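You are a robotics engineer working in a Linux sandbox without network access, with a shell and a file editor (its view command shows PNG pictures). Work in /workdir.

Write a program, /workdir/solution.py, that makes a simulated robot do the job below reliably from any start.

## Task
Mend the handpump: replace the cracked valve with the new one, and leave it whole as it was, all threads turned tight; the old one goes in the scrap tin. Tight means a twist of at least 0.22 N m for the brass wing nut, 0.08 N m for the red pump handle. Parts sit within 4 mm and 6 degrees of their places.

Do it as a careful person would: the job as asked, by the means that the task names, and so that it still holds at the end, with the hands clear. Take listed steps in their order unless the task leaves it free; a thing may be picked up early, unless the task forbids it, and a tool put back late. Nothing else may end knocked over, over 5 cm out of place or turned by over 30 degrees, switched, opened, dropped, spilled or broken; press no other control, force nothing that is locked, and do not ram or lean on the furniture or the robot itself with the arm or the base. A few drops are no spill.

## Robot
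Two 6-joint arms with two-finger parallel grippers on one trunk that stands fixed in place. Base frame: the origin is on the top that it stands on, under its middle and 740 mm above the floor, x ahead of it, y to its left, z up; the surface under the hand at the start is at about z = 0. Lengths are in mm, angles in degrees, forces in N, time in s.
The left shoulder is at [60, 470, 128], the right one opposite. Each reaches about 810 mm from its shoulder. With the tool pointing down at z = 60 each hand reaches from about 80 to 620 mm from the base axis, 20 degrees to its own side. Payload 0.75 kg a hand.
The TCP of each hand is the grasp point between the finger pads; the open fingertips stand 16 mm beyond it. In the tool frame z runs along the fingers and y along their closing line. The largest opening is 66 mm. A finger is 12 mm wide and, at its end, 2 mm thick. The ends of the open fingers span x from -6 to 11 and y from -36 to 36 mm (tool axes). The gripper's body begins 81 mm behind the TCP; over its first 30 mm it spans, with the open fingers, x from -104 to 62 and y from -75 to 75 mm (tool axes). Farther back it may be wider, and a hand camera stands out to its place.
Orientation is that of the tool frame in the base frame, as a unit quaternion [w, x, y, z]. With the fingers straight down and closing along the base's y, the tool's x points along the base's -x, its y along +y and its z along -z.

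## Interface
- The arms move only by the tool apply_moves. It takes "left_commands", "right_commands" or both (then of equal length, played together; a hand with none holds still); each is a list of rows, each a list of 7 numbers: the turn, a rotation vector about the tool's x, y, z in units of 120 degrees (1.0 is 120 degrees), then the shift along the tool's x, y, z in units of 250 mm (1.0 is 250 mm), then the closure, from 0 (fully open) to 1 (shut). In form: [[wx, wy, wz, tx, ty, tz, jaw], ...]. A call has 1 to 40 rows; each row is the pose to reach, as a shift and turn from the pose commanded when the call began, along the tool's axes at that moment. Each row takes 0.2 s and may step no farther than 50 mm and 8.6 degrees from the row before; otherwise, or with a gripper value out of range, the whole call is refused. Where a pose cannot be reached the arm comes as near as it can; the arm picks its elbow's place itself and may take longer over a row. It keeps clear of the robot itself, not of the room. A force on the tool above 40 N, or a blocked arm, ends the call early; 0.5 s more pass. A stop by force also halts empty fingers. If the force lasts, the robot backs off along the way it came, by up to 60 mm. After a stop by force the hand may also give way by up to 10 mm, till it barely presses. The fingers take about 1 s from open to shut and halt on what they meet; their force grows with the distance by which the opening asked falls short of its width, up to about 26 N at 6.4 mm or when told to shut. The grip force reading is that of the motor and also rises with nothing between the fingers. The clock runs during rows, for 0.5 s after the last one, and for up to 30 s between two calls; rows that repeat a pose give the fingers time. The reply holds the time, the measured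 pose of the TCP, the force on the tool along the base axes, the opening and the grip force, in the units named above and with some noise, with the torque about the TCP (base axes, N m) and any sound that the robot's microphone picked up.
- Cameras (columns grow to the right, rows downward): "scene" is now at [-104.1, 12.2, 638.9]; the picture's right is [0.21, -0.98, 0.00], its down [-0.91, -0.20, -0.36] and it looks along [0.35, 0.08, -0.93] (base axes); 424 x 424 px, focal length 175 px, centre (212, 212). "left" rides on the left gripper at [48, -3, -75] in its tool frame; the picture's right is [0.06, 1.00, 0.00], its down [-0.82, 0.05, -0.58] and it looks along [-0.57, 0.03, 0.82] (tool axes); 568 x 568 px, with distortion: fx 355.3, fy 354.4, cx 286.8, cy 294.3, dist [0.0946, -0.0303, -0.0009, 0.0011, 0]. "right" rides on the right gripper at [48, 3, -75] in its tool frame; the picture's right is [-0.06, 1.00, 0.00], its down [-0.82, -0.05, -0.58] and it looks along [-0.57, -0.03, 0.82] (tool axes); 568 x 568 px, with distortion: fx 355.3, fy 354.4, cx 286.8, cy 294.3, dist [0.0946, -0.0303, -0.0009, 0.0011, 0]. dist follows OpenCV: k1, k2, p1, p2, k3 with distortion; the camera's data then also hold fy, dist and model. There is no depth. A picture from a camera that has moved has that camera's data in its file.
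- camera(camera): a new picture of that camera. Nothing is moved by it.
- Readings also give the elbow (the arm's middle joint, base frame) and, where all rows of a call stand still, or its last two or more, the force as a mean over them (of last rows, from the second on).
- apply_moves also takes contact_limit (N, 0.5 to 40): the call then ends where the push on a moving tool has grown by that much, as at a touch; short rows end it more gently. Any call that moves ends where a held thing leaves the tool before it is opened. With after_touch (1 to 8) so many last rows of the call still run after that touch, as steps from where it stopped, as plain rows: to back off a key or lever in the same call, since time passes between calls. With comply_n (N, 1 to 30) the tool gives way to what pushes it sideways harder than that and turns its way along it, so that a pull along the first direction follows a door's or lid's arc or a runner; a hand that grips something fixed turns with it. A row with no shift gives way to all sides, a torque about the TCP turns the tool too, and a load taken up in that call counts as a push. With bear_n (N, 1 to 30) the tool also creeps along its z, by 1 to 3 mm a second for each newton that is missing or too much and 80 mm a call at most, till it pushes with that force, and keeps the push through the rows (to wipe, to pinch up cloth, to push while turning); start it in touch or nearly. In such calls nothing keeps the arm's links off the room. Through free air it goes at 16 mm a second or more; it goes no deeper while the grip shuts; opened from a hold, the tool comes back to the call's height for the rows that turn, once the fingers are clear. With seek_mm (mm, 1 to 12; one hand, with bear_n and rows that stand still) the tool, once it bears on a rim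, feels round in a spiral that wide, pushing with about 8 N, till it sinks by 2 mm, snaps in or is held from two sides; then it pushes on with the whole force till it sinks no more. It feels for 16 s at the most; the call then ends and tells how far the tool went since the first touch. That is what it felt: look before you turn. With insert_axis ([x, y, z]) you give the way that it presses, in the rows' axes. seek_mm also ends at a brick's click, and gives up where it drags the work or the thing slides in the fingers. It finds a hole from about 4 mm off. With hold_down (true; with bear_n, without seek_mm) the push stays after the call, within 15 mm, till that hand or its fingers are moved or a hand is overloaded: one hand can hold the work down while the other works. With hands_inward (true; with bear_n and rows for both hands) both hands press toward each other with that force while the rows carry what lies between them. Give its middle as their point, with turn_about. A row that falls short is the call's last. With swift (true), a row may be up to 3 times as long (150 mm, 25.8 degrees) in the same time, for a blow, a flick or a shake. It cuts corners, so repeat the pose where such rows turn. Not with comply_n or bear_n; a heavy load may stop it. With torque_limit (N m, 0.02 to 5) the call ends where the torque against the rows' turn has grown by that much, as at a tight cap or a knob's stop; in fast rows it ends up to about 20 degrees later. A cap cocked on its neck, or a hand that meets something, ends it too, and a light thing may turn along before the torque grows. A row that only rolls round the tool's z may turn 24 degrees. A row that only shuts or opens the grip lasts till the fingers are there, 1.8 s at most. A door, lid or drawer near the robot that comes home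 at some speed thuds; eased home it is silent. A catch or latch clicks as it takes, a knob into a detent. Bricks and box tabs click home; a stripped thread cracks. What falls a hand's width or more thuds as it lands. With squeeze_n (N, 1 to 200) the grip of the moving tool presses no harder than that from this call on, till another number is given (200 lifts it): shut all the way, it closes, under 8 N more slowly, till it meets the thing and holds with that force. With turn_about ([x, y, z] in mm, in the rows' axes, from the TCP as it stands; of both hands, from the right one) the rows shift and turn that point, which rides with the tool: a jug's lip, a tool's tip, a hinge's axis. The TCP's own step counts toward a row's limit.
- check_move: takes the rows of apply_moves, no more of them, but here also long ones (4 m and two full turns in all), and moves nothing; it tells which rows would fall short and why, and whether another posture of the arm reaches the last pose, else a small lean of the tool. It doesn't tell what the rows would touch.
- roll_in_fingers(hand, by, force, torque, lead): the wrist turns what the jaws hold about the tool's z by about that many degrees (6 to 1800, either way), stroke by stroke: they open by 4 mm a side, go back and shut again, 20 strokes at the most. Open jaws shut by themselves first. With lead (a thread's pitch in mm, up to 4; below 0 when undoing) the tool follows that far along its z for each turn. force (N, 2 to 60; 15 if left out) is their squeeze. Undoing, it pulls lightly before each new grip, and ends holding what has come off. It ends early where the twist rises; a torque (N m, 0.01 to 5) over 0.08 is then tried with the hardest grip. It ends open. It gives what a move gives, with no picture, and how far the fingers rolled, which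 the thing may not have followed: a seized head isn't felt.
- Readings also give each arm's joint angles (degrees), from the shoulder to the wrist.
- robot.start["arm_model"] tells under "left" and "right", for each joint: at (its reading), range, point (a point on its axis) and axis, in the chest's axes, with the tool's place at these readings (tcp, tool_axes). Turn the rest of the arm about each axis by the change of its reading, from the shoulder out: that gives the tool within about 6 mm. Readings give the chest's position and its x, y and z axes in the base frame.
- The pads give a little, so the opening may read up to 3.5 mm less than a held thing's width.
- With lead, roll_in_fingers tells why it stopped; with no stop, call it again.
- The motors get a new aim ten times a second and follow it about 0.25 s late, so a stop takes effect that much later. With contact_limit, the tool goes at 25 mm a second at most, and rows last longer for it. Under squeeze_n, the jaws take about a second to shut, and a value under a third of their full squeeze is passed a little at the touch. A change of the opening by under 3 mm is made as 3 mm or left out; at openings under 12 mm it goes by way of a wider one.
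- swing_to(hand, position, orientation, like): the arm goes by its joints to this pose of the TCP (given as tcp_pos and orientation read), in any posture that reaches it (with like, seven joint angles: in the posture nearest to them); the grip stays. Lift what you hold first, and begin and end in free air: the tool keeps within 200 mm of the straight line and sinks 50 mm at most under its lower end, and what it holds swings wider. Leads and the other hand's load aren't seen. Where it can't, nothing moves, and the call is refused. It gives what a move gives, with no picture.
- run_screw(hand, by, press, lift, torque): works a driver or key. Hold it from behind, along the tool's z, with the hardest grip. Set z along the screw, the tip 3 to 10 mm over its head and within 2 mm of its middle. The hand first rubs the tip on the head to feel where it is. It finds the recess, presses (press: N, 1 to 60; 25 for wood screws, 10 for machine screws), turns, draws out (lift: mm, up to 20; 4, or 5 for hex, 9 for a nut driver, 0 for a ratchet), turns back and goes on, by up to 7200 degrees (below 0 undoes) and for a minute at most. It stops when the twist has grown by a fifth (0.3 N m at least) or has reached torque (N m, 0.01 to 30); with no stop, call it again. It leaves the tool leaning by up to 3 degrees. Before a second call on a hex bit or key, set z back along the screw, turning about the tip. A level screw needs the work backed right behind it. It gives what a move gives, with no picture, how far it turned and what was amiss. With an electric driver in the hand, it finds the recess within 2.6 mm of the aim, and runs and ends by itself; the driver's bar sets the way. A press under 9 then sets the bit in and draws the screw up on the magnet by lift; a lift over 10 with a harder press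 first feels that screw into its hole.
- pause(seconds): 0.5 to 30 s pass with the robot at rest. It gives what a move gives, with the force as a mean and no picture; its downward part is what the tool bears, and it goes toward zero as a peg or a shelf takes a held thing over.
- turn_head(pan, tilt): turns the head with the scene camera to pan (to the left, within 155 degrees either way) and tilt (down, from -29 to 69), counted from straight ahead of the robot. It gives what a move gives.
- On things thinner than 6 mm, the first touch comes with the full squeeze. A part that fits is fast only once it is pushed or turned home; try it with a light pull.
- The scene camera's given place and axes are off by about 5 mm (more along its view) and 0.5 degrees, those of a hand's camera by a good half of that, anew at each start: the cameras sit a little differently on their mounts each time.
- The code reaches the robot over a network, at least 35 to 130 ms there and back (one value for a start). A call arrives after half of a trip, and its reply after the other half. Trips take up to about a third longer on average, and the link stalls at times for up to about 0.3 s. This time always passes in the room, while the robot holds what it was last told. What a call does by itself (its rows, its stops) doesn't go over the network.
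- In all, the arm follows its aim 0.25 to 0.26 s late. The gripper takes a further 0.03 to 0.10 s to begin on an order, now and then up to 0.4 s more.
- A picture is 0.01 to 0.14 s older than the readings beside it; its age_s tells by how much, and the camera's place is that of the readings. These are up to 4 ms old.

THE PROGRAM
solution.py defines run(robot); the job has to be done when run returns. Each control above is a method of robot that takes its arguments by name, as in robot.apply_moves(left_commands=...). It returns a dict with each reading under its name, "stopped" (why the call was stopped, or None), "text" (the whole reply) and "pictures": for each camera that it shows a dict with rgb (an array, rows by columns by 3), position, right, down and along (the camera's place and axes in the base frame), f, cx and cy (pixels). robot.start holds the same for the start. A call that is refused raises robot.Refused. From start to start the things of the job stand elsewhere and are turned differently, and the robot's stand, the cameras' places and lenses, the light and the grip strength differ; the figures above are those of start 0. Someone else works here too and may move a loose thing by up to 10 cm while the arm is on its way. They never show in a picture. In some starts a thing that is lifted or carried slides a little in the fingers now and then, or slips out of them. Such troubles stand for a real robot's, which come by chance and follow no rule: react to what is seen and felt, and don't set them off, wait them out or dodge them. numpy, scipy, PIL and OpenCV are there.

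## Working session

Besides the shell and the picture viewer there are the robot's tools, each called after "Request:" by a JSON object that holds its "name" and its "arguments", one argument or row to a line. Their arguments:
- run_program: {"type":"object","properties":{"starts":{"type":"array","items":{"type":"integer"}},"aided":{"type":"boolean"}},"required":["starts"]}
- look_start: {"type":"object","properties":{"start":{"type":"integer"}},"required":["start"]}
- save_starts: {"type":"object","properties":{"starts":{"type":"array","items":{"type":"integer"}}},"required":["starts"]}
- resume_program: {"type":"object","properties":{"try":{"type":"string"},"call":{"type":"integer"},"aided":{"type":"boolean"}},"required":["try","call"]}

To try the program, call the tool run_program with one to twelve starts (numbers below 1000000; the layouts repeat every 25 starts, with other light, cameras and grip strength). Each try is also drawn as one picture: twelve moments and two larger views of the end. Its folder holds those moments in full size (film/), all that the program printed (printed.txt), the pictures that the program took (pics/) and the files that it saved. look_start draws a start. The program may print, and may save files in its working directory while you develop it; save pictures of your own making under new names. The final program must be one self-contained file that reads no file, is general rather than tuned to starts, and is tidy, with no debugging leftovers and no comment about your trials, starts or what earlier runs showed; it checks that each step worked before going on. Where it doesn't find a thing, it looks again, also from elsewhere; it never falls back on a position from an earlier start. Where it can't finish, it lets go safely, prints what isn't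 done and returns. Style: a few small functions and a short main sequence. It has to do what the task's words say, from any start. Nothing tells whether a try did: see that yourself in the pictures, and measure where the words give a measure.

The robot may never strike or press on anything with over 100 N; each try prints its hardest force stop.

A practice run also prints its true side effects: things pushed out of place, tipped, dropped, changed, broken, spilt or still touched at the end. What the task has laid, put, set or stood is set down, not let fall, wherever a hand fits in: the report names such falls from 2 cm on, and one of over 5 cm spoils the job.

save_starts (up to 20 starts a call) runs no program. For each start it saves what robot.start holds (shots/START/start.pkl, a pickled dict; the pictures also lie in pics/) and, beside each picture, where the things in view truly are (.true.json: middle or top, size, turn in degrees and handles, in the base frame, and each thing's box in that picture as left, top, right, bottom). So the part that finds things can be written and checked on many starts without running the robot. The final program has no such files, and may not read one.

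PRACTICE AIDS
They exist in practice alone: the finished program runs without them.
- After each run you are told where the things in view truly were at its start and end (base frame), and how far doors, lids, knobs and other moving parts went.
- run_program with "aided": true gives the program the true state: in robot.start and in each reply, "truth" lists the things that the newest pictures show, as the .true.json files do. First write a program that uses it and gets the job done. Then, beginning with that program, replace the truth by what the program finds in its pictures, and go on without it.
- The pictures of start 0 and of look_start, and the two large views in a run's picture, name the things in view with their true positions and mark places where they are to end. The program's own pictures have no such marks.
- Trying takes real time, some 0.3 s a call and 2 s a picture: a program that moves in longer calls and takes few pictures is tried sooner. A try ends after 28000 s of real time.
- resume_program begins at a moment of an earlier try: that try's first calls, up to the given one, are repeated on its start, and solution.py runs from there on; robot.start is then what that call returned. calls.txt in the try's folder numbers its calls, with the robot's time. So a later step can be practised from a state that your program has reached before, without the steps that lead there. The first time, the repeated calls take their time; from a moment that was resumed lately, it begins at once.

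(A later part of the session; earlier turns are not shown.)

```bash
cd /workdir && cat src/g_nuts.py src/z_dev.py x4.py build.py
```

```text
# ---------------------------------------------------------------- the wing nuts

SIDES = {"left": (2, 95), "right": (-80, 7)}  # between which each hand can turn the nut on its side
NUT_OPENING = 52


def nut_hold(nut, side):
    """The hold from this side, a multiple of 90 degrees from the wings: by the hub or by the wing tips."""
    if round((yaw(nut) - side) / 90) % 2:
        return tool(nut[:3, 3] + Z * 15.5, side, 48, (3, 0, 8)), 38.8
    return tool(nut[:3, 3] + Z * 10.5, side, 48, (3.5, 0, 11)), 16.8


def back(T, by):
    return T @ pose(p=-Z * by)


def grip_nut(arm, nut, way):
    """Grip a nut on its stud so that it can be turned as far as may be (way 1 undoes it); gives that angle."""
    first, last = SIDES[arm.name][::way]
    for _ in range(6):
        expected = yaw(nut.pose)
        side = first + way * max((way * (expected - first) + 12) % 90 - 12, 0)
        arm.move(back(arm.here(), 10), back(nut_hold(nut.pose, side)[0], 10), deg=8)
        if not see(arm, nut, [(PLATE_SEAT, PLATE)], (.5, .5, 15, 1, 1, 3)):
            continue
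        nut.pose[:2, 3] = nut.seat[:2, 3]
        if abs(yaw(nut.pose) - expected) < 6:
            hold, width = nut_hold(nut.pose, side)
            if close_on(arm, nut, hold, width, back(hold, 10)):
                return last - side
            let_go(arm, NUT_OPENING)
    raise Trouble(f"the {arm.name} wing nut could not be gripped")


def turn_nut(arm, angle, step, press=0, **options):
    start, stud = arm.here(), arm.load.seat[:3, 3]
    angles = np.linspace(0, angle, int(abs(angle) / step) + 2)[1:]
    return arm.follow([shift(turn(start, a, stud), Z * (PITCH * a / 360 - press)) for a in angles], **options)


def comes_off(arm):
    """Pull lightly on the gripped nut."""
    start = arm.here()
    arm.move(shift(start, Z * 8), mm=4)
    rise = arm.here()[2, 3] - start[2, 3]
    note("pull", rise, S(arm), tru("nut", start[:3, 3]))  # dev
    if rise < 3:
        arm.move(start)
    return rise >= 3


def unscrew(arm, nut):
    """Undo a nut stroke by stroke; the hand ends holding it."""
    arm.travel(back(nut_hold(nut.pose, np.mean(SIDES[arm.name]))[0], 50), HIGH)
    arm.grip(NUT_OPENING)
    for _ in range(60):
        turn_nut(arm, grip_nut(arm, nut, 1), 8)
        note("turned", S(arm))  # dev
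        if nut.pose[2, 3] > STUD_TOP - 4 and comes_off(arm):
            return
        let_go(arm, NUT_OPENING)
    raise Trouble(f"the {arm.name} wing nut does not come off")


# ---------------------------------------------------------------- dev harness
import pickle,time,traceback
np.set_printoptions(precision=2,suppress=True,linewidth=200)
LOG=[None];NOW={'t':0,'n':0,'truth':[],'pic':0}
def note(*a):
    if LOG[0] is None: LOG[0]=open('log.txt','w')
    print('%6.1f c%d'%(NOW['t'],NOW['n']),*[('%.2f'%x if isinstance(x,float) else x) for x in a],file=LOG[0],flush=True)
def tru(name,near=None):
    c=[t for t in NOW['truth'] if name in t['name']]
    if not c: return None
    pos=lambda t:np.array(t.get('centre') or t['top'])-[130,80,0]
    t=min(c,key=lambda t:np.linalg.norm(pos(t)[:2]-np.array(near)[:2])) if near is not None else c[0]
    return 'TRUE[%s %s yaw %s tilt %s z %s]'%(name,pos(t).astype(int).tolist(),t.get('yaw'),t.get('tilt'),t.get('foot_top_z'))
def P(T): return '(%s yaw %.1f tilt %.1f)'%(T[:3,3].round(1),yaw(T),tilt(T))
def S(A):
    T=A.here();z=-T[:3,2]
    return 'p%s side %.0f lean %.0f F%s M%s w%s/%s'%(T[:3,3].round(1),np.degrees(np.arctan2(z[1],z[0])),np.degrees(np.arccos(z[2])),A.get('force'),A.get('torque'),A.get('grip_width'),A.get('gripper_force'))
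class Proxy:
    def __init__(s,robot): s.r=robot;s.start=robot.start;s.Refused=robot.Refused
    def __getattr__(s,name):
        def call(**k):
            r=getattr(s.r,name)(**k);NOW['n']+=1;NOW['t']=r.get('t',NOW['t']);NOW['truth']=r.get('truth') or NOW['truth']
            for key in r:
                if 'sound' in key or 'heard' in key: note('SOUND',key,r[key])
            if name=='camera': NOW['data']=r['pictures'][k['camera']]
            return r
        return call
_picture=Arm.picture
def picture(s):
    p=_picture(s);NOW['pic']+=1
    d=dict(data=NOW['data'],place=p.place,tool=s.here(),width=s.get('grip_width'),gains=s.gains,truth=NOW['truth'],q=s.joints(),name=s.name)
    pickle.dump(d,open('p%03d.pkl'%NOW['pic'],'wb'));note('PIC',NOW['pic'],s.name);return p
Arm.picture=picture
_follow=Arm.follow;PATHS=[]
def follow(s,path,*a,**k):
    r=_follow(s,path,*a,**k);PATHS.append((s.name,NOW['n'],s.get('grip_width'),np.array(path),s.here(),s.joints(),s.get('force'),s.solve(s.command,s.joints()),s.way.copy(),s.weight(s.joints()),r));return r
Arm.follow=follow
def _module():
    import sys,types
    if __name__!='prog':
        m=types.ModuleType('prog');m.__dict__.update(globals());sys.modules['prog']=m
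        for c in(Arm,Part,Bench,Solid,Picture): c.__module__='prog'
Arm.__getstate__=lambda a:{k:v for k,v in a.__dict__.items() if k!='robot'}
Picture.__getstate__=lambda a:{**a.__dict__,'smooth':None,'masks':{'wood':a.masks['wood']}}
def checkpoint(tag,*state):
    note('CHECKPOINT',tag);_module()
    try: pickle.dump(PATHS,open("paths.pk","wb"));pickle.dump(state,open('ck_%s.pk'%tag,'wb'))
    except Exception: note(traceback.format_exc())
def restore(robot,run,start,tag):
    _module();out=pickle.load(open('/workdir/runs/%03d_start%d/ck_%s.pk'%(run,start,tag),'rb'))
    for a in out:
        if isinstance(a,Arm): a.robot=robot
    return out
_run=run
def run(robot):
    t0=time.time()
    try: _run(Proxy(robot))
    except Exception: note(traceback.format_exc());print(traceback.format_exc().strip().split('\n')[-1][:150])
    pickle.dump(PATHS,open('paths.pk','wb'));note('END real',time.time()-t0);print('t',NOW['t'])
import os
START=int(os.getcwd().split('start')[1].split('_')[0]) if 'start' in os.getcwd() else 0
REST={'left':tool((0,250,300),45,10),'right':tool((170,-480,300),-60,10)}
def rest(arm): arm.travel(REST[arm.name],HIGH)
def setup(robot):
    left,right=Arm(robot,'left'),Arm(robot,'right')
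    find_pump(left);calibrate(left)
    nuts=[Part('nut',NUT,180,upright([0,y,PLATE_TOP],90)) for y in(STUD,-STUD)]
    unit=Part('piston',PISTON,180,PISTON_SEAT,[drum(80,16,28)]);barrel=Part('barrel',BARREL,360,BARREL_SEAT)
    old=Part('cracked valve',VALVE,1,VALVE_SEAT);new=Part('new valve',VALVE,1,VALVE_SEAT);tin=Part('scrap',TIN,90,None,[drum(60,0,1)]);new.pose=None
    bench=Bench(BASE+placed(inv(left.origin()),ROBOT),nuts+[unit,barrel,old,new,tin])
    for arm,part in((left,new),(right,tin)):
        if arm is right: right.pump=left.origin();calibrate(right)
        for i,L in enumerate(LOOKOUTS[arm.name]):
            bench.pictures.append(look_out(arm,L));T=spot_on_top(bench.pictures[-1],part)
            if part.pose is None: part.pose=T
        rest(arm)
    return left,right,bench
def rethread(arm,nut):
    first,last=SIDES[arm.name]
    for attempt in range(4):
        goal=facing(arm,[nut.seat[:2,3]],[last-3])[0]
        arm.move(shift(goal,Z*(STUD_TOP+5))@inv(arm.held),mm=8)
        for i in range(2):
            feel_load(arm,others=[(PLATE_SEAT,PLATE)])
            arm.settle(shift(goal,Z*(STUD_TOP+3))@inv(arm.held),.7,8)
        note('hover',P(arm.here()@arm.held),tru('nut',nut.seat[:3,3]))
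        feel_load(arm,others=[(PLATE_SEAT,PLATE)])
        T=lower(arm,8);note('down',P(T),S(arm),tru('nut',nut.seat[:3,3]));feel_load(arm,others=[(PLATE_SEAT,PLATE)])
        for k in range(3):
            turn_nut(arm,(first-last+3)/3,4,press=4);note('on',P(arm.here()@arm.held),S(arm),tru('nut',nut.seat[:3,3]))
        feel_load(arm,others=[(PLATE_SEAT,PLATE)])
        if not comes_off(arm): note('ENGAGED');break
        note('NOT ON')
        if attempt==3:
            lower(arm,10);break
        arm.move(shift(arm.here(),Z*3))
    let_go(arm,NUT_OPENING)
    for i in range(45):
        angle=grip_nut(arm,nut,-1)
        if nut.pose[2,3]>147.9:
            turn_nut(arm,angle,8,torque_limit=.3);note('turned',S(arm));let_go(arm,NUT_OPENING);continue
        start=arm.here();m0=None
        for a in np.arange(-4,angle,-4):
            arm.follow([turn(start,a+2,nut.seat[:3,3]),turn(start,a,nut.seat[:3,3])]);m=arm.get('torque')[2];m0=m if m0 is None else m0
            note('tighten',a,yaw(arm.here())-yaw(start),S(arm),tru('nut',nut.seat[:3,3]))
            if m-m0>.45:
                arm.move(arm.here());let_go(arm,NUT_OPENING);arm.move(back(arm.here(),10));see(arm,nut);arm.move(back(arm.here(),60));return
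        let_go(arm,NUT_OPENING)
NUT_SPOTS={'left':([(-150,170),(-130,150),(-130,130),(-110,110),(-90,190),(-70,230),(-70,150)],range(-20,61,10)),'right':([(300,-250),(320,-150),(330,-470)],(-70,-90))}
def park_nut(arm,bench,nut):
    mid=np.mean(SIDES[arm.name]);up=shift(arm.here(),Z*8)
    arm.move(up,back(shift(facing(arm,[nut.seat[:2,3]],[mid])[0],Z*(STUD_TOP+15))@inv(arm.held),30),mm=10)
    feel_load(arm)
    set_down(arm,bench,facing(arm,*NUT_SPOTS[arm.name]))
def open_pump(left,right,bench):
    a,b,unit,barrel,old,new,tin=bench.parts
    left.travel(left.view(Z*165,70,15,250),HIGH);left.picture()
    unit.pose=PISTON_SEAT
    take(right,bench,unit,[(tool(Z*169,-65,55,(3.5,0,6)),17.5)])
    note('unit',tru('handle'),tru('plate'),tru('barrel'))
    right.held=right.held@upright([0,0,0],25);feel_load(right)
    start=right.here()
    for up in(20,45,65,80,95,115):
        right.move(shift(start,Z*up),mm=5);note('lift',up,S(right),tru('piston'),tru('plate'),tru('barrel'));left.picture()
    right.settle(shift(start,Z*115));left.picture()
    rest(left)
    set_down(right,bench,facing(right,[(270,-380),(330,-320)],(-65,)));note('unit',tru('handle'),tru('plate'))
    rest(right);checkpoint('unit',left,right,bench)
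    take(left,bench,barrel,[(tool(Z*91,55,21,(3.5,0,8)),57)])
    start=left.here();left.move(shift(start,Z*30),mm=5);feel_load(left)
    set_down(left,bench,facing(left,[(45,-150),(60,-170),(100,-160)],(0,10,20,40)))
    for v in((Z*35,50,0,260),(Z*35,70,20,200)):
        left.travel(left.view(*v),HIGH);left.picture()
    checkpoint('barrel',left,right,bench)
def run(robot):
    left,right,bench=setup(robot)
    a,b=bench.parts[:2]
    checkpoint('setup',left,right,bench)
    if START==3:
        right.travel(tool((200,-200,280),-90,0),HIGH);left.travel(left.view((200,-200,380),110,50,300),HIGH);left.picture();note('OTHER',right.here().ravel())
        right.move(tool((200,-200,280),-160,0));left.picture();note('OTHER',right.here().ravel());rest(right);rest(left)
    if START in(3,10):
        arm,nut=(left,a) if START==3 else (right,b)
        unscrew(arm,nut);checkpoint('off',left,right,bench)
        arm.move(shift(arm.here(),Z*6),mm=5);return rethread(arm,nut)
    for arm,nut in((left,a),(right,b)):
        unscrew(arm,nut);checkpoint('off'+arm.name,left,right,bench);park_nut(arm,bench,nut);rest(arm)
    checkpoint('nuts',left,right,bench)
    open_pump(left,right,bench)
import sys,glob
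final='final' in sys.argv
files=sorted(glob.glob('/workdir/src/[a-y]_*.py'))
text=''.join(open(f).read() for f in files)
if final: text='\n'.join(l for l in text.split('\n') if not l.endswith('# dev')).rstrip()+'\n'
else:
    for x in sys.argv[1:]: text+='\n'+open('/workdir/'+x).read()
    text+='\n'+open('/workdir/src/z_dev.py').read()
open('/workdir/solution.py','w').write(text)
if not final: open('/workdir/prog.py','w').write(text)
compile(text,'solution.py','exec');print(len(text.split('\n')),'lines')
```

```bash
cd /workdir && cat lg; grep -n "CHECKPOINT" runs/024_start5/log.txt; awk '/CHECKPOINT offleft/{f=1} /CHECKPOINT offright/{f=1} f{print; n++} n>45{exit}' runs/024_start5/log.txt | cut -c1-220
```

```text
#!/bin/bash
# lg run start pattern [cut]
grep -E "$3|Error|STOP|SOUND|Trouble" runs/$(printf %03d $1)_start$2/log.txt | sed -E 's/TRUE\[/T[/; s/ +/ /g; s/\[ /[/g; s/ tilt / t/g; s/^ //' | cut -c1-${4:-190}
69:  72.4 c52 CHECKPOINT setup
183: 384.4 c257 CHECKPOINT offleft
359: 800.4 c564 CHECKPOINT offright
371: 826.4 c579 CHECKPOINT nuts
403: 876.5 c619 CHECKPOINT unit
 384.4 c257 CHECKPOINT offleft
 386.6 c259 PIC 54 left
 386.6 c259 in hand nut 0.78 [ 0.07  0.31  0.31 -0.5  -0.26 -0.36] ([ 16.   77.2 190.4] yaw 52.1 tilt 0.3) TRUE[nut [16, 77, 202] yaw -129.0 tilt 1 z [190.0, 214.0]]
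 386.6 c259 set_down nut ([-70. 230.   0.] yaw -16.6 tilt 0.0) 59.09 1.0
 393.8 c262 PIC 55 left
 393.8 c262 in hand nut 0.72 [-0.22 -0.82  0.65  0.18 -0.33 -0.  ] ([-70.3 230.5  19.6] yaw -16.2 tilt 0.7) TRUE[nut [-69, 230, 30] yaw 163.0 tilt 1 z [19.0, 42.0]]
 395.8 c264   down 3 2.11 [0.5, 0.5, 1.1]
 396.7 c265   down 6 5.52 [0.3, 1.9, 0.5]
 397.5 c266   down 9 7.13 [1.1, 2.1, 9.1]
 398.3 c267   down 12 7.64 [4.1, 2.2, 19.5]
 400.0 c268 stands nut ([-71.3 232.1   0.4] yaw -17.1 tilt 0.8) TRUE[nut [-70, 231, 12] yaw 162.0 tilt 0 z [0.0, 23.0]]
 413.3 c274 PIC 56 right
 413.3 c274 see nut 0.75 ([ -0.1 -59.9 147.4] yaw 90.8 tilt 0.1) TRUE[nut [0, -60, 158] yaw -90.0 tilt 0 z [147.0, 170.0]]
 418.3 c279 grip nut 16.80 [ 0.05 -0.13 -0.25 -0.23  0.36  0.32] p[  0.9 -65.1 167.8] side -80 lean 48 F[0.3, -6.5, -0.3] M[-0.06, 0.05, 0.0] w16.5/32.8
 421.3 c280 turned p[  4.7 -59.9 168. ] side 7 lean 48 F[-1.9, -5.8, -2.6] M[0.08, -0.09, -0.04] w15.8/32.9
 425.8 c283 PIC 57 right
 425.8 c283 see nut 0.79 ([ -0.7 -60.1 147.8] yaw -18.6 tilt 0.5) TRUE[nut [0, -60, 159] yaw -18.0 tilt 0 z [147.0, 170.0]]
 428.4 c285 PIC 58 right
 428.4 c285 see nut 0.76 ([  0.4 -60.1 147.1] yaw 161.4 tilt 0.0) TRUE[nut [0, -60, 159] yaw -18.0 tilt 0 z [147.0, 170.0]]
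 433.8 c290 grip nut 16.80 [ 0.01 -0.41  0.31  0.71  0.13  0.35] p[  4.8 -61.5 168. ] side -18 lean 48 F[-1.3, -4.8, 1.0] M[0.02, -0.03, -0.03] w16.8/32.9
 435.2 c291 turned p[  5.3 -59.6 168.1] side 7 lean 49 F[-2.1, -4.4, 0.0] M[0.03, 0.07, -0.03] w16.8/32.9
 439.8 c294 PIC 59 right
 439.8 c294 see nut 0.78 ([ -0.4 -60.5 147.3] yaw -172.0 tilt 0.4) TRUE[nut [0, -60, 159] yaw 8.0 tilt 0 z [147.0, 170.0]]
 444.1 c298 grip nut 38.80 [-0.05 -0.04 -0.35  0.19 -0.37 -1.21] p[  0.9 -64.5 171.2] side -80 lean 48 F[-0.2, -7.7, 1.0] M[-0.12, -0.04, 0.02] w38.7/32.8
 447.2 c299 turned p[  5.7 -59.4 171.5] side 7 lean 48 F[-2.2, -4.3, -0.5] M[0.21, 0.04, -0.06] w38.7/33.0
 451.5 c302 PIC 60 right
 451.5 c302 see nut 0.73 ([ -0.5 -60.3 148.1] yaw -84.8 tilt 0.3) TRUE[nut [0, -60, 159] yaw 95.0 tilt 0 z [148.0, 171.0]]
 454.8 c305 grip nut 16.80 [ 0.05  0.13  0.32  0.28 -0.02 -0.29] p[  1.  -64.9 169.1] side -80 lean 48 F[0.7, -8.3, 2.6] M[-0.09, 0.06, 0.0] w16.8/32.9
 457.8 c306 turned p[  6.4 -59.7 169.3] side 7 lean 49 F[-2.4, -4.1, -1.3] M[-0.06, 0.05, -0.03] w16.6/33.1
 462.3 c309 PIC 61 right
 462.3 c309 see nut 0.76 ([ -0.1 -60.4 148.5] yaw 10.2 tilt 0.8) TRUE[nut [0, -60, 159] yaw -180.0 tilt 0 z [148.0, 171.0]]
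 463.6 c311 PIC 62 right
 463.6 c311 see nut 0.76 ([ -0.2 -59.9 148.4] yaw 179.8 tilt 0.1) TRUE[nut [0, -60, 159] yaw -180.0 tilt 0 z [148.0, 171.0]]
 464.8 c313 PIC 63 right
 464.8 c313 see nut 0.77 ([  0.8 -59.9 148.4] yaw 1.2 tilt 0.0) TRUE[nut [0, -60, 159] yaw -180.0 tilt 0 z [148.0, 171.0]]
 468.6 c316 grip nut 38.80 [-0.16 -0.08  0.23  1.38 -0.72  0.59] p[  0.9 -63.7 170.4] side -80 lean 48 F[-0.9, -8.6, 2.3] M[-0.1, 0.01, -0.01] w38.6/33.3
 471.6 c317 turned p[  5.2 -59.7 170.5] side 7 lean 48 F[-1.1, -4.7, -1.3] M[0.23, 0.09, -0.08] w38.6/33.1
 475.9 c320 PIC 64 right
 475.9 c320 see nut 0.80 ([ -0.4 -60.2 148.8] yaw 88.3 tilt 0.0) TRUE[nut [0, -60, 160] yaw -93.0 tilt 0 z [148.0, 171.0]]
 479.1 c323 grip nut 16.80 [-0.   -0.35  0.39  0.64 -0.36 -0.15] p[  1.1 -65.  169.3] side -80 lean 48 F[0.1, -4.7, 0.2] M[0.0, 0.05, -0.02] w16.3/32.9
 482.2 c324 turned p[  6.1 -59.5 169.5] side 8 lean 49 F[-1.0, -2.6, -2.6] M[0.13, 0.01, -0.05] w15.8/32.7
 484.6 c327 PIC 65 right
 484.6 c327 see nut 0.69 ([  0.7 -60.  148.6] yaw -13.8 tilt 0.2) TRUE[nut [0, -60, 160] yaw -14.0 tilt 0 z [148.0, 171.0]]
 486.2 c329 PIC 66 right
 486.2 c329 see nut 0.84 ([  0.  -60.4 148.3] yaw 167.0 tilt 0.0) TRUE[nut [0, -60, 160] yaw -14.0 tilt 0 z [148.0, 171.0]]
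 490.6 c333 grip nut 16.80 [ 0.22 -0.16 -0.27 -0.93 -0.47 -0.55] p[  5.  -61.2 169.5] side -14 lean 48 F[2.3, 2.0, 0.6] M[-0.03, 0.04, 0.06] w16.8/33.2
```

```bash
cd /workdir && awk '/CHECKPOINT offright/{f=1} f{print}' runs/024_start5/log.txt | cut -c1-260; cat dv.py
```

```text
 800.4 c564 CHECKPOINT offright
 802.8 c566 PIC 100 right
 802.8 c566 in hand nut 0.75 [ 0.63 -0.11 -8.53 -0.36 -0.05 -0.29] ([ 17.1 -73.3 193.2] yaw 123.3 tilt 0.8) TRUE[nut [17, -73, 205] yaw -56.0 tilt 1 z [193.0, 217.0]]
 802.8 c566 set_down nut ([ 300. -250.    0.] yaw 69.7 tilt 0.0) 54.56 1.0
 813.3 c570 PIC 101 right
 813.3 c570 in hand nut 0.76 [ 0.05  0.09 -0.06 -0.01  0.07 -0.03] ([ 301.4 -250.2   20.3] yaw 69.2 tilt 0.1) TRUE[nut [302, -251, 33] yaw -110.0 tilt 1 z [22.0, 45.0]]
 815.4 c572   down 3 3.74 [0.4, 0.0, 0.0]
 816.2 c573   down 6 5.32 [-1.8, -0.7, 0.0]
 817.0 c574   down 9 8.28 [-1.3, -0.1, 0.7]
 817.9 c575   down 12 8.29 [-3.6, -2.3, 6.0]
 818.7 c576   down 15 8.52 [-4.7, -1.5, 7.7]
 820.1 c577 stands nut ([ 301.1 -248.3   -1.1] yaw 69.6 tilt 1.2) TRUE[nut [302, -249, 12] yaw -110.0 tilt 0 z [0.0, 23.0]]
 826.4 c579 CHECKPOINT nuts
 828.5 c581 PIC 102 left
 828.5 c581 take piston 19.05 ([  1.2  -2.6 226.3] yaw 115.0 tilt 125.0)
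 834.0 c584 PIC 103 right
 834.0 c584 see piston 0.87 ([ 0.7 -0.3 51.1] yaw 173.2 tilt 0.1) TRUE[piston [0, -1, 130] yaw -97.0 tilt 0 z [51.0, 210.0]]
 838.4 c588 grip piston 17.50 [-0.01  0.08  0.15  0.07  1.15  0.12] p[  1.5  -2.6 226.3] side -72 lean 55 F[-0.5, 0.7, 2.0] M[0.04, 0.08, 0.04] w17.0/32.9
 838.4 c588 unit TRUE[handle [0, 0, 215] yaw -72.0 tilt 0 z [201.0, 228.0]] TRUE[plate [0, 0, 141] yaw -90.0 tilt 0 z [135.0, 147.0]] TRUE[barrel [-25, 0, 85] yaw -90.0 tilt 0 z [35.0, 135.0]]
 838.4 c589 PIC 104 right
 838.4 c589 in hand piston 0.86 [ 0.37  0.04 -0.24 -0.5   1.46  0.04] ([ 0.1  1.  51.1] yaw 18.0 tilt 0.4) TRUE[piston [0, 0, 130] yaw -72.0 tilt 0 z [51.0, 210.0]]
 840.0 c590 lift 20 p[  1.6  -3.4 238.9] side -72 lean 54 F[-1.0, 0.7, -4.4] M[0.18, 0.05, 0.0] w17.0/33.3 TRUE[piston [1, -1, 143] yaw -72.0 tilt 0 z [63.0, 223.0]] TRUE[plate [0, 0, 141] yaw -90.0 tilt 0 z [135.0, 147.0]] TRUE[barrel [-25, 0, 85] yaw -90.0 t
 840.0 c591 PIC 105 left
 842.2 c592 lift 45 p[  1.2  -3.4 262.2] side -71 lean 54 F[-0.8, 0.3, -3.4] M[0.06, 0.04, 0.02] w17.0/32.9 TRUE[piston [0, 0, 166] yaw -72.0 tilt 1 z [86.0, 246.0]] TRUE[plate [0, -1, 141] yaw -90.0 tilt 0 z [135.0, 147.0]] TRUE[barrel [-25, 0, 85] yaw -90.0 
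 842.2 c593 PIC 106 left
 844.2 c594 lift 65 p[  2.5  -3.2 282.7] side -72 lean 54 F[0.2, -0.4, -4.2] M[-0.01, 0.07, 0.0] w17.0/32.6 TRUE[piston [1, 0, 187] yaw -72.0 tilt 0 z [107.0, 266.0]] TRUE[plate [0, 0, 141] yaw -90.0 tilt 0 z [135.0, 147.0]] TRUE[barrel [-25, 0, 85] yaw -90.0 
 844.2 c595 PIC 107 left
 846.0 c596 lift 80 p[  2.4  -4.5 295.5] side -71 lean 54 F[0.0, -0.7, -6.3] M[0.09, 0.08, 0.01] w17.0/33.0 TRUE[piston [1, -2, 200] yaw -72.0 tilt 0 z [120.0, 279.0]] TRUE[plate [1, -1, 150] yaw -90.0 tilt 0 z [144.0, 156.0]] TRUE[barrel [-25, 0, 85] yaw -90.
 846.0 c597 PIC 108 left
 848.0 c598 lift 95 p[  3.   -4.4 310.6] side -72 lean 54 F[-0.3, -0.2, -6.3] M[0.03, 0.02, -0.01] w17.0/32.8 TRUE[piston [2, -1, 215] yaw -73.0 tilt 1 z [135.0, 294.0]] TRUE[plate [3, 0, 165] yaw -90.0 tilt 1 z [158.0, 172.0]] TRUE[barrel [-25, 0, 85] yaw -90
 848.0 c599 PIC 109 left
 850.2 c600 lift 115 p[  3.4  -3.1 329.2] side -72 lean 54 F[-0.9, -3.3, -6.8] M[0.04, -0.03, 0.01] w17.0/33.3 TRUE[piston [2, 1, 233] yaw -73.0 tilt 1 z [153.0, 313.0]] TRUE[plate [2, 2, 184] yaw -90.0 tilt 1 z [177.0, 191.0]] TRUE[barrel [-25, 0, 85] yaw -90
 850.2 c601 PIC 110 left
 852.9 c605 PIC 111 left
 855.1 c606 set_down piston ([ 270. -380.    0.] yaw 25.0 tilt 0.0) 53.79 1.0
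 865.8 c610 PIC 112 right
 865.8 c610 in hand piston 0.75 [ 0.74 -0.33 -0.51  0.89  2.69 -0.31] ([ 271.9 -376.8   20. ] yaw 24.3 tilt 0.8) TRUE[piston [271, -377, 100] yaw -66.0 tilt 1 z [20.0, 181.0]]
 868.0 c612   down 3 2.77 [0.4, -0.2, -3.2]
 868.9 c613   down 6 6.55 [0.0, 0.2, -4.2]
 869.7 c614   down 9 8.72 [-0.7, 0.2, -4.3]
 870.5 c615   down 12 9.42 [-0.7, -0.4, 1.3]
 871.4 c616   down 15 9.63 [-0.1, -0.5, 3.7]
 872.6 c617 stands piston ([ 271.7 -378.    -1.5] yaw 25.3 tilt 0.5) TRUE[piston [271, -378, 80] yaw -65.0 tilt 0 z [0.0, 159.0]]
 873.9 c618 unit TRUE[handle [271, -378, 164] yaw -65.0 tilt 0 z [150.0, 177.0]] TRUE[plate [271, -378, 30] yaw -83.0 tilt 0 z [24.0, 36.0]]
 876.5 c619 CHECKPOINT unit
 876.5 c619 take barrel 8.87 ([ -0.2  -0.3 134.7] yaw -125.0 tilt 159.0)
 881.2 c622 PIC 113 left
 881.2 c622 see barrel 0.83 ([ 0.4  0.2 34.9] yaw 50.7 tilt 0.2) TRUE[barrel [-25, 0, 85] yaw -90.0 tilt 0 z [35.0, 135.0]]
 881.2 c622 take barrel -99 ([  0.5  -0.2 134.6] yaw -74.3 tilt 159.0)
 881.2 c622 Traceback (most recent call last):
  File "solution.py", line 939, in run
    try: _run(Proxy(robot))
         ~~~~^^^^^^^^^^^^^^
  File "solution.py", line 881, in run
    open_pump(left,right,bench)
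    ~~~~~~~~~^^^^^^^^^^^^^^^^^^
  File "solution.py", line 861, in open_pump
    take(left,bench,barrel,[(tool(Z*91,55,21,(3.5,0,8)),57)])
    ~~~~^^^^^^^^^^^^^^^^^^^^^^^^^^^^^^^^^^^^^^^^^^^^^^^^^^^^^
  File "solution.py", line 654, in take
    raise Trouble(f"the hand cannot get at the {part.name}")
<run_path>.Trouble: the hand cannot get at the barrel

 881.2 c622 END real 1516.74
# offline helpers
from prog import *
import prog,pickle,glob,os
prog.LOG[0]=open('/dev/null','w')
def load(f):
    d=pickle.load(open(f,'rb'));p=Picture(d['data'],d['place'],[(d['tool'],fingers(d['width']))],d['gains']);p.rgb=d['data']['rgb'];p.d=d;p.tag=f.split('/')[-2][4:]+' '+f[-7:-4];return p
def pic(run,start,n): return load('/workdir/runs/%03d_start%d/p%03d.pkl'%(run,start,n))
def draw(p,items=(),k=1.,flip=True,crop=None,text=None):
    im=cv2.resize(p.rgb[:,:,::-1],None,fx=k,fy=k,interpolation=cv2.INTER_CUBIC if k>1 else cv2.INTER_AREA)
    for n,(T,shape) in enumerate(items):
        Q,_,_=p.outline(T,shape,[it for j,it in enumerate(items) if j!=n],step=5/k)
        for u in p.pixels(T,Q): cv2.circle(im,tuple((((u+.5)*k-.5)*16).astype(int)),12,[(255,0,255),(255,255,0),(0,255,255)][n%3],-1,cv2.LINE_AA,4)
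    if crop is not None:
        c,h=crop;c=(np.array(c)*k).astype(int);h=int(round(h*k));im=cv2.copyMakeBorder(im,h,h,h,h,0);c=c.clip(0,len(im)-2*h);im=im[c[1]:c[1]+2*h,c[0]:c[0]+2*h]
    im=np.ascontiguousarray(im[::-1,::-1] if flip else im);cv2.putText(im,p.tag if text is None else text,(4,16),0,.5,(0,255,255),1);return im
def zoom(p,point,mm,items=(),size=320,text=None):
    d=np.linalg.norm(p.place[:3,3]-point);k=size/(mm*355/d);return draw(p,items,k,crop=(p.pixels(HOME,[point])[0],size/2/k),text=text)
def grid(ims,cols,out='/workdir/v/a.png'):
    ims=list(ims);h=max(i.shape[0] for i in ims);w=max(i.shape[1] for i in ims)
    ims=[cv2.copyMakeBorder(i,0,h-i.shape[0],0,w-i.shape[1],0) for i in ims]
    while len(ims)%cols: ims.append(ims[0]*0)
    cv2.imwrite(out,np.vstack([np.hstack(ims[i:i+cols]) for i in range(0,len(ims),cols)]))
if __name__=='__main__':
    import sys
    a=sys.argv[1:];k=float(a[0]);cols=int(a[1]);run=int(a[2]);ims=[]
    for x in a[3:]:
        if ':' in x: s,x=x.split(':')
        lo,_,hi=x.partition('-');ims+=[draw(pic(run,int(s),n),k=k) for n in range(int(lo),int(hi or lo)+1)]
    grid(ims,cols)
```

```bash
cd /workdir && python3 dv.py 0.62 4 24 5:102-113
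```

```text
(no output)
```

View /workdir/v/a.png

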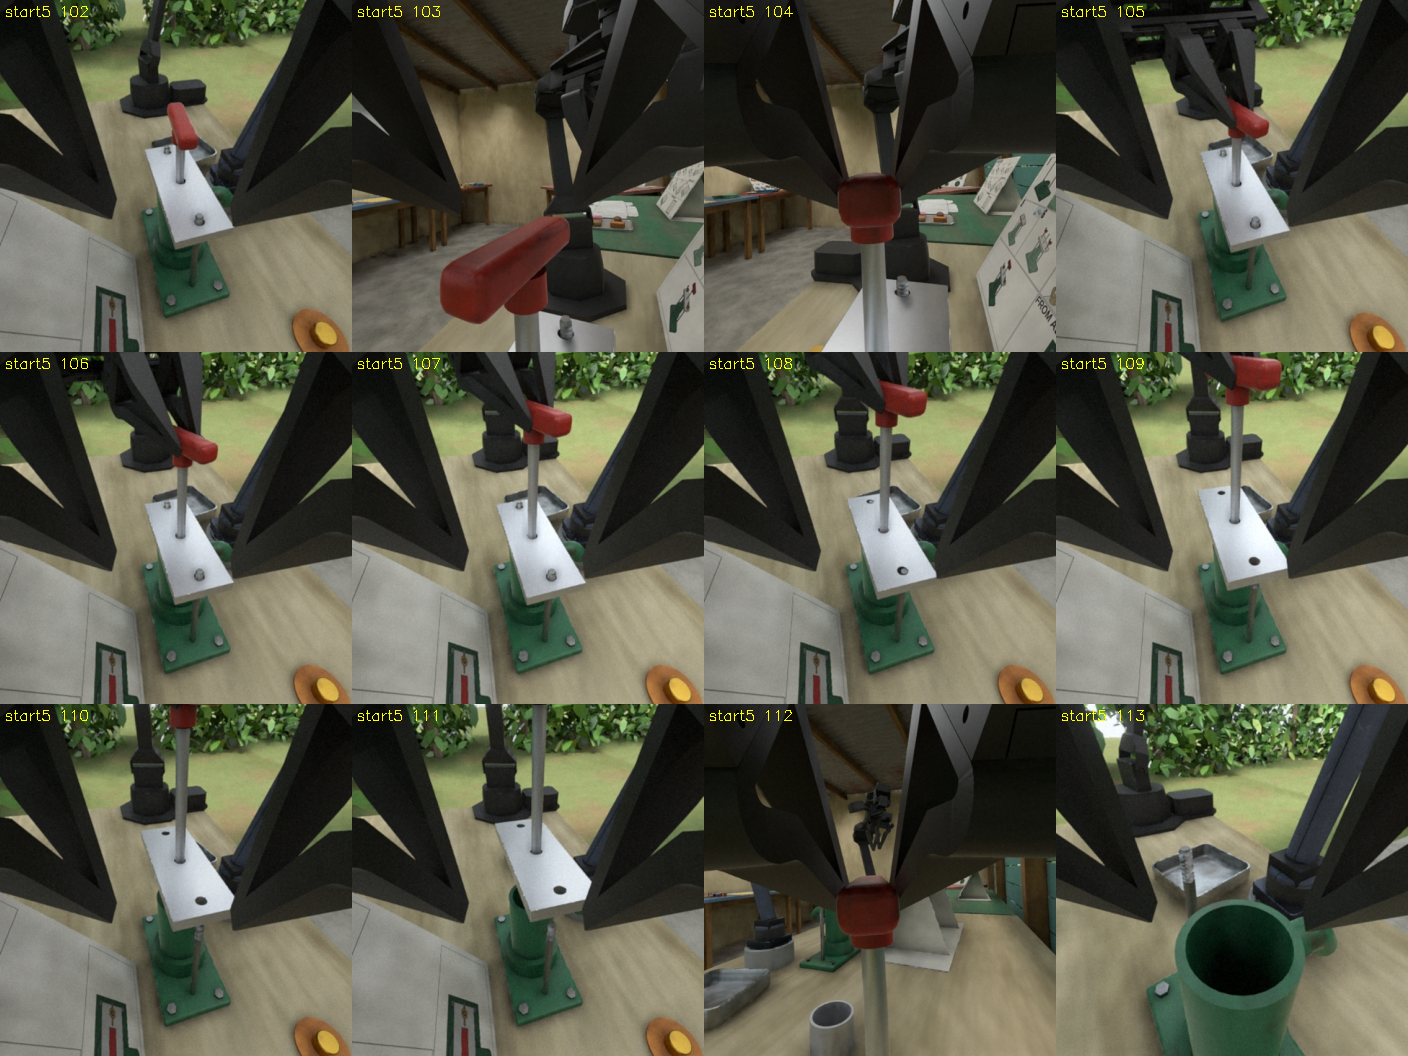

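```bash
cd /workdir && tail -22 runs/024_start10/log.txt | cut -c1-230; tail -5 runs/024_start10/calls.txt | cut -c1-400; ls runs/024_start10 | grep -v '^p[0-9]'
```

```text
  File "solution.py", line 939, in run
    try: _run(Proxy(robot))
         ~~~~^^^^^^^^^^^^^^
  File "solution.py", line 876, in run
    unscrew(arm,nut);checkpoint('off',left,right,bench)
    ~~~~~~~^^^^^^^^^
  File "solution.py", line 783, in unscrew
    turn_nut(arm, grip_nut(arm, nut, 1), 8)
    ~~~~~~~~^^^^^^^^^^^^^^^^^^^^^^^^^^^^^^^
  File "solution.py", line 764, in turn_nut
    return arm.follow([shift(turn(start, a, stud), Z * (PITCH * a / 360 - press)) for a in angles], **options)
           ~~~~~~~~~~^^^^^^^^^^^^^^^^^^^^^^^^^^^^^^^^^^^^^^^^^^^^^^^^^^^^^^^^^^^^^^^^^^^^^^^^^^^^^^^^^^^^^^^^^
  File "solution.py", line 918, in follow
    r=_follow(s,path,*a,**k);PATHS.append((s.name,NOW['n'],s.get('grip_width'),np.array(path),s.here(),s.joints(),s.get('force'),s.solve(s.command,s.joints()),s.way.copy(),s.weight(s.joints()),r));return r
  File "solution.py", line 465, in follow
    return self.send(poses[1:], **options)
           ~~~~~~~~~^^^^^^^^^^^^^^^^^^^^^^
  File "solution.py", line 452, in send
    raise Slipped(f"the {self.name} hand lost what it held")
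<run_path>.Slipped: the right hand lost what it held

 189.9 c132 END real 305.48
128 184.9 s camera
129 185.8 s apply_moves
130 186.7 s apply_moves
131 187.9 s apply_moves
132 189.9 s apply_moves
calls.txt
ck_setup.pk
film
film.png
log.txt
paths.pk
pics
printed.txt
solution.py
```

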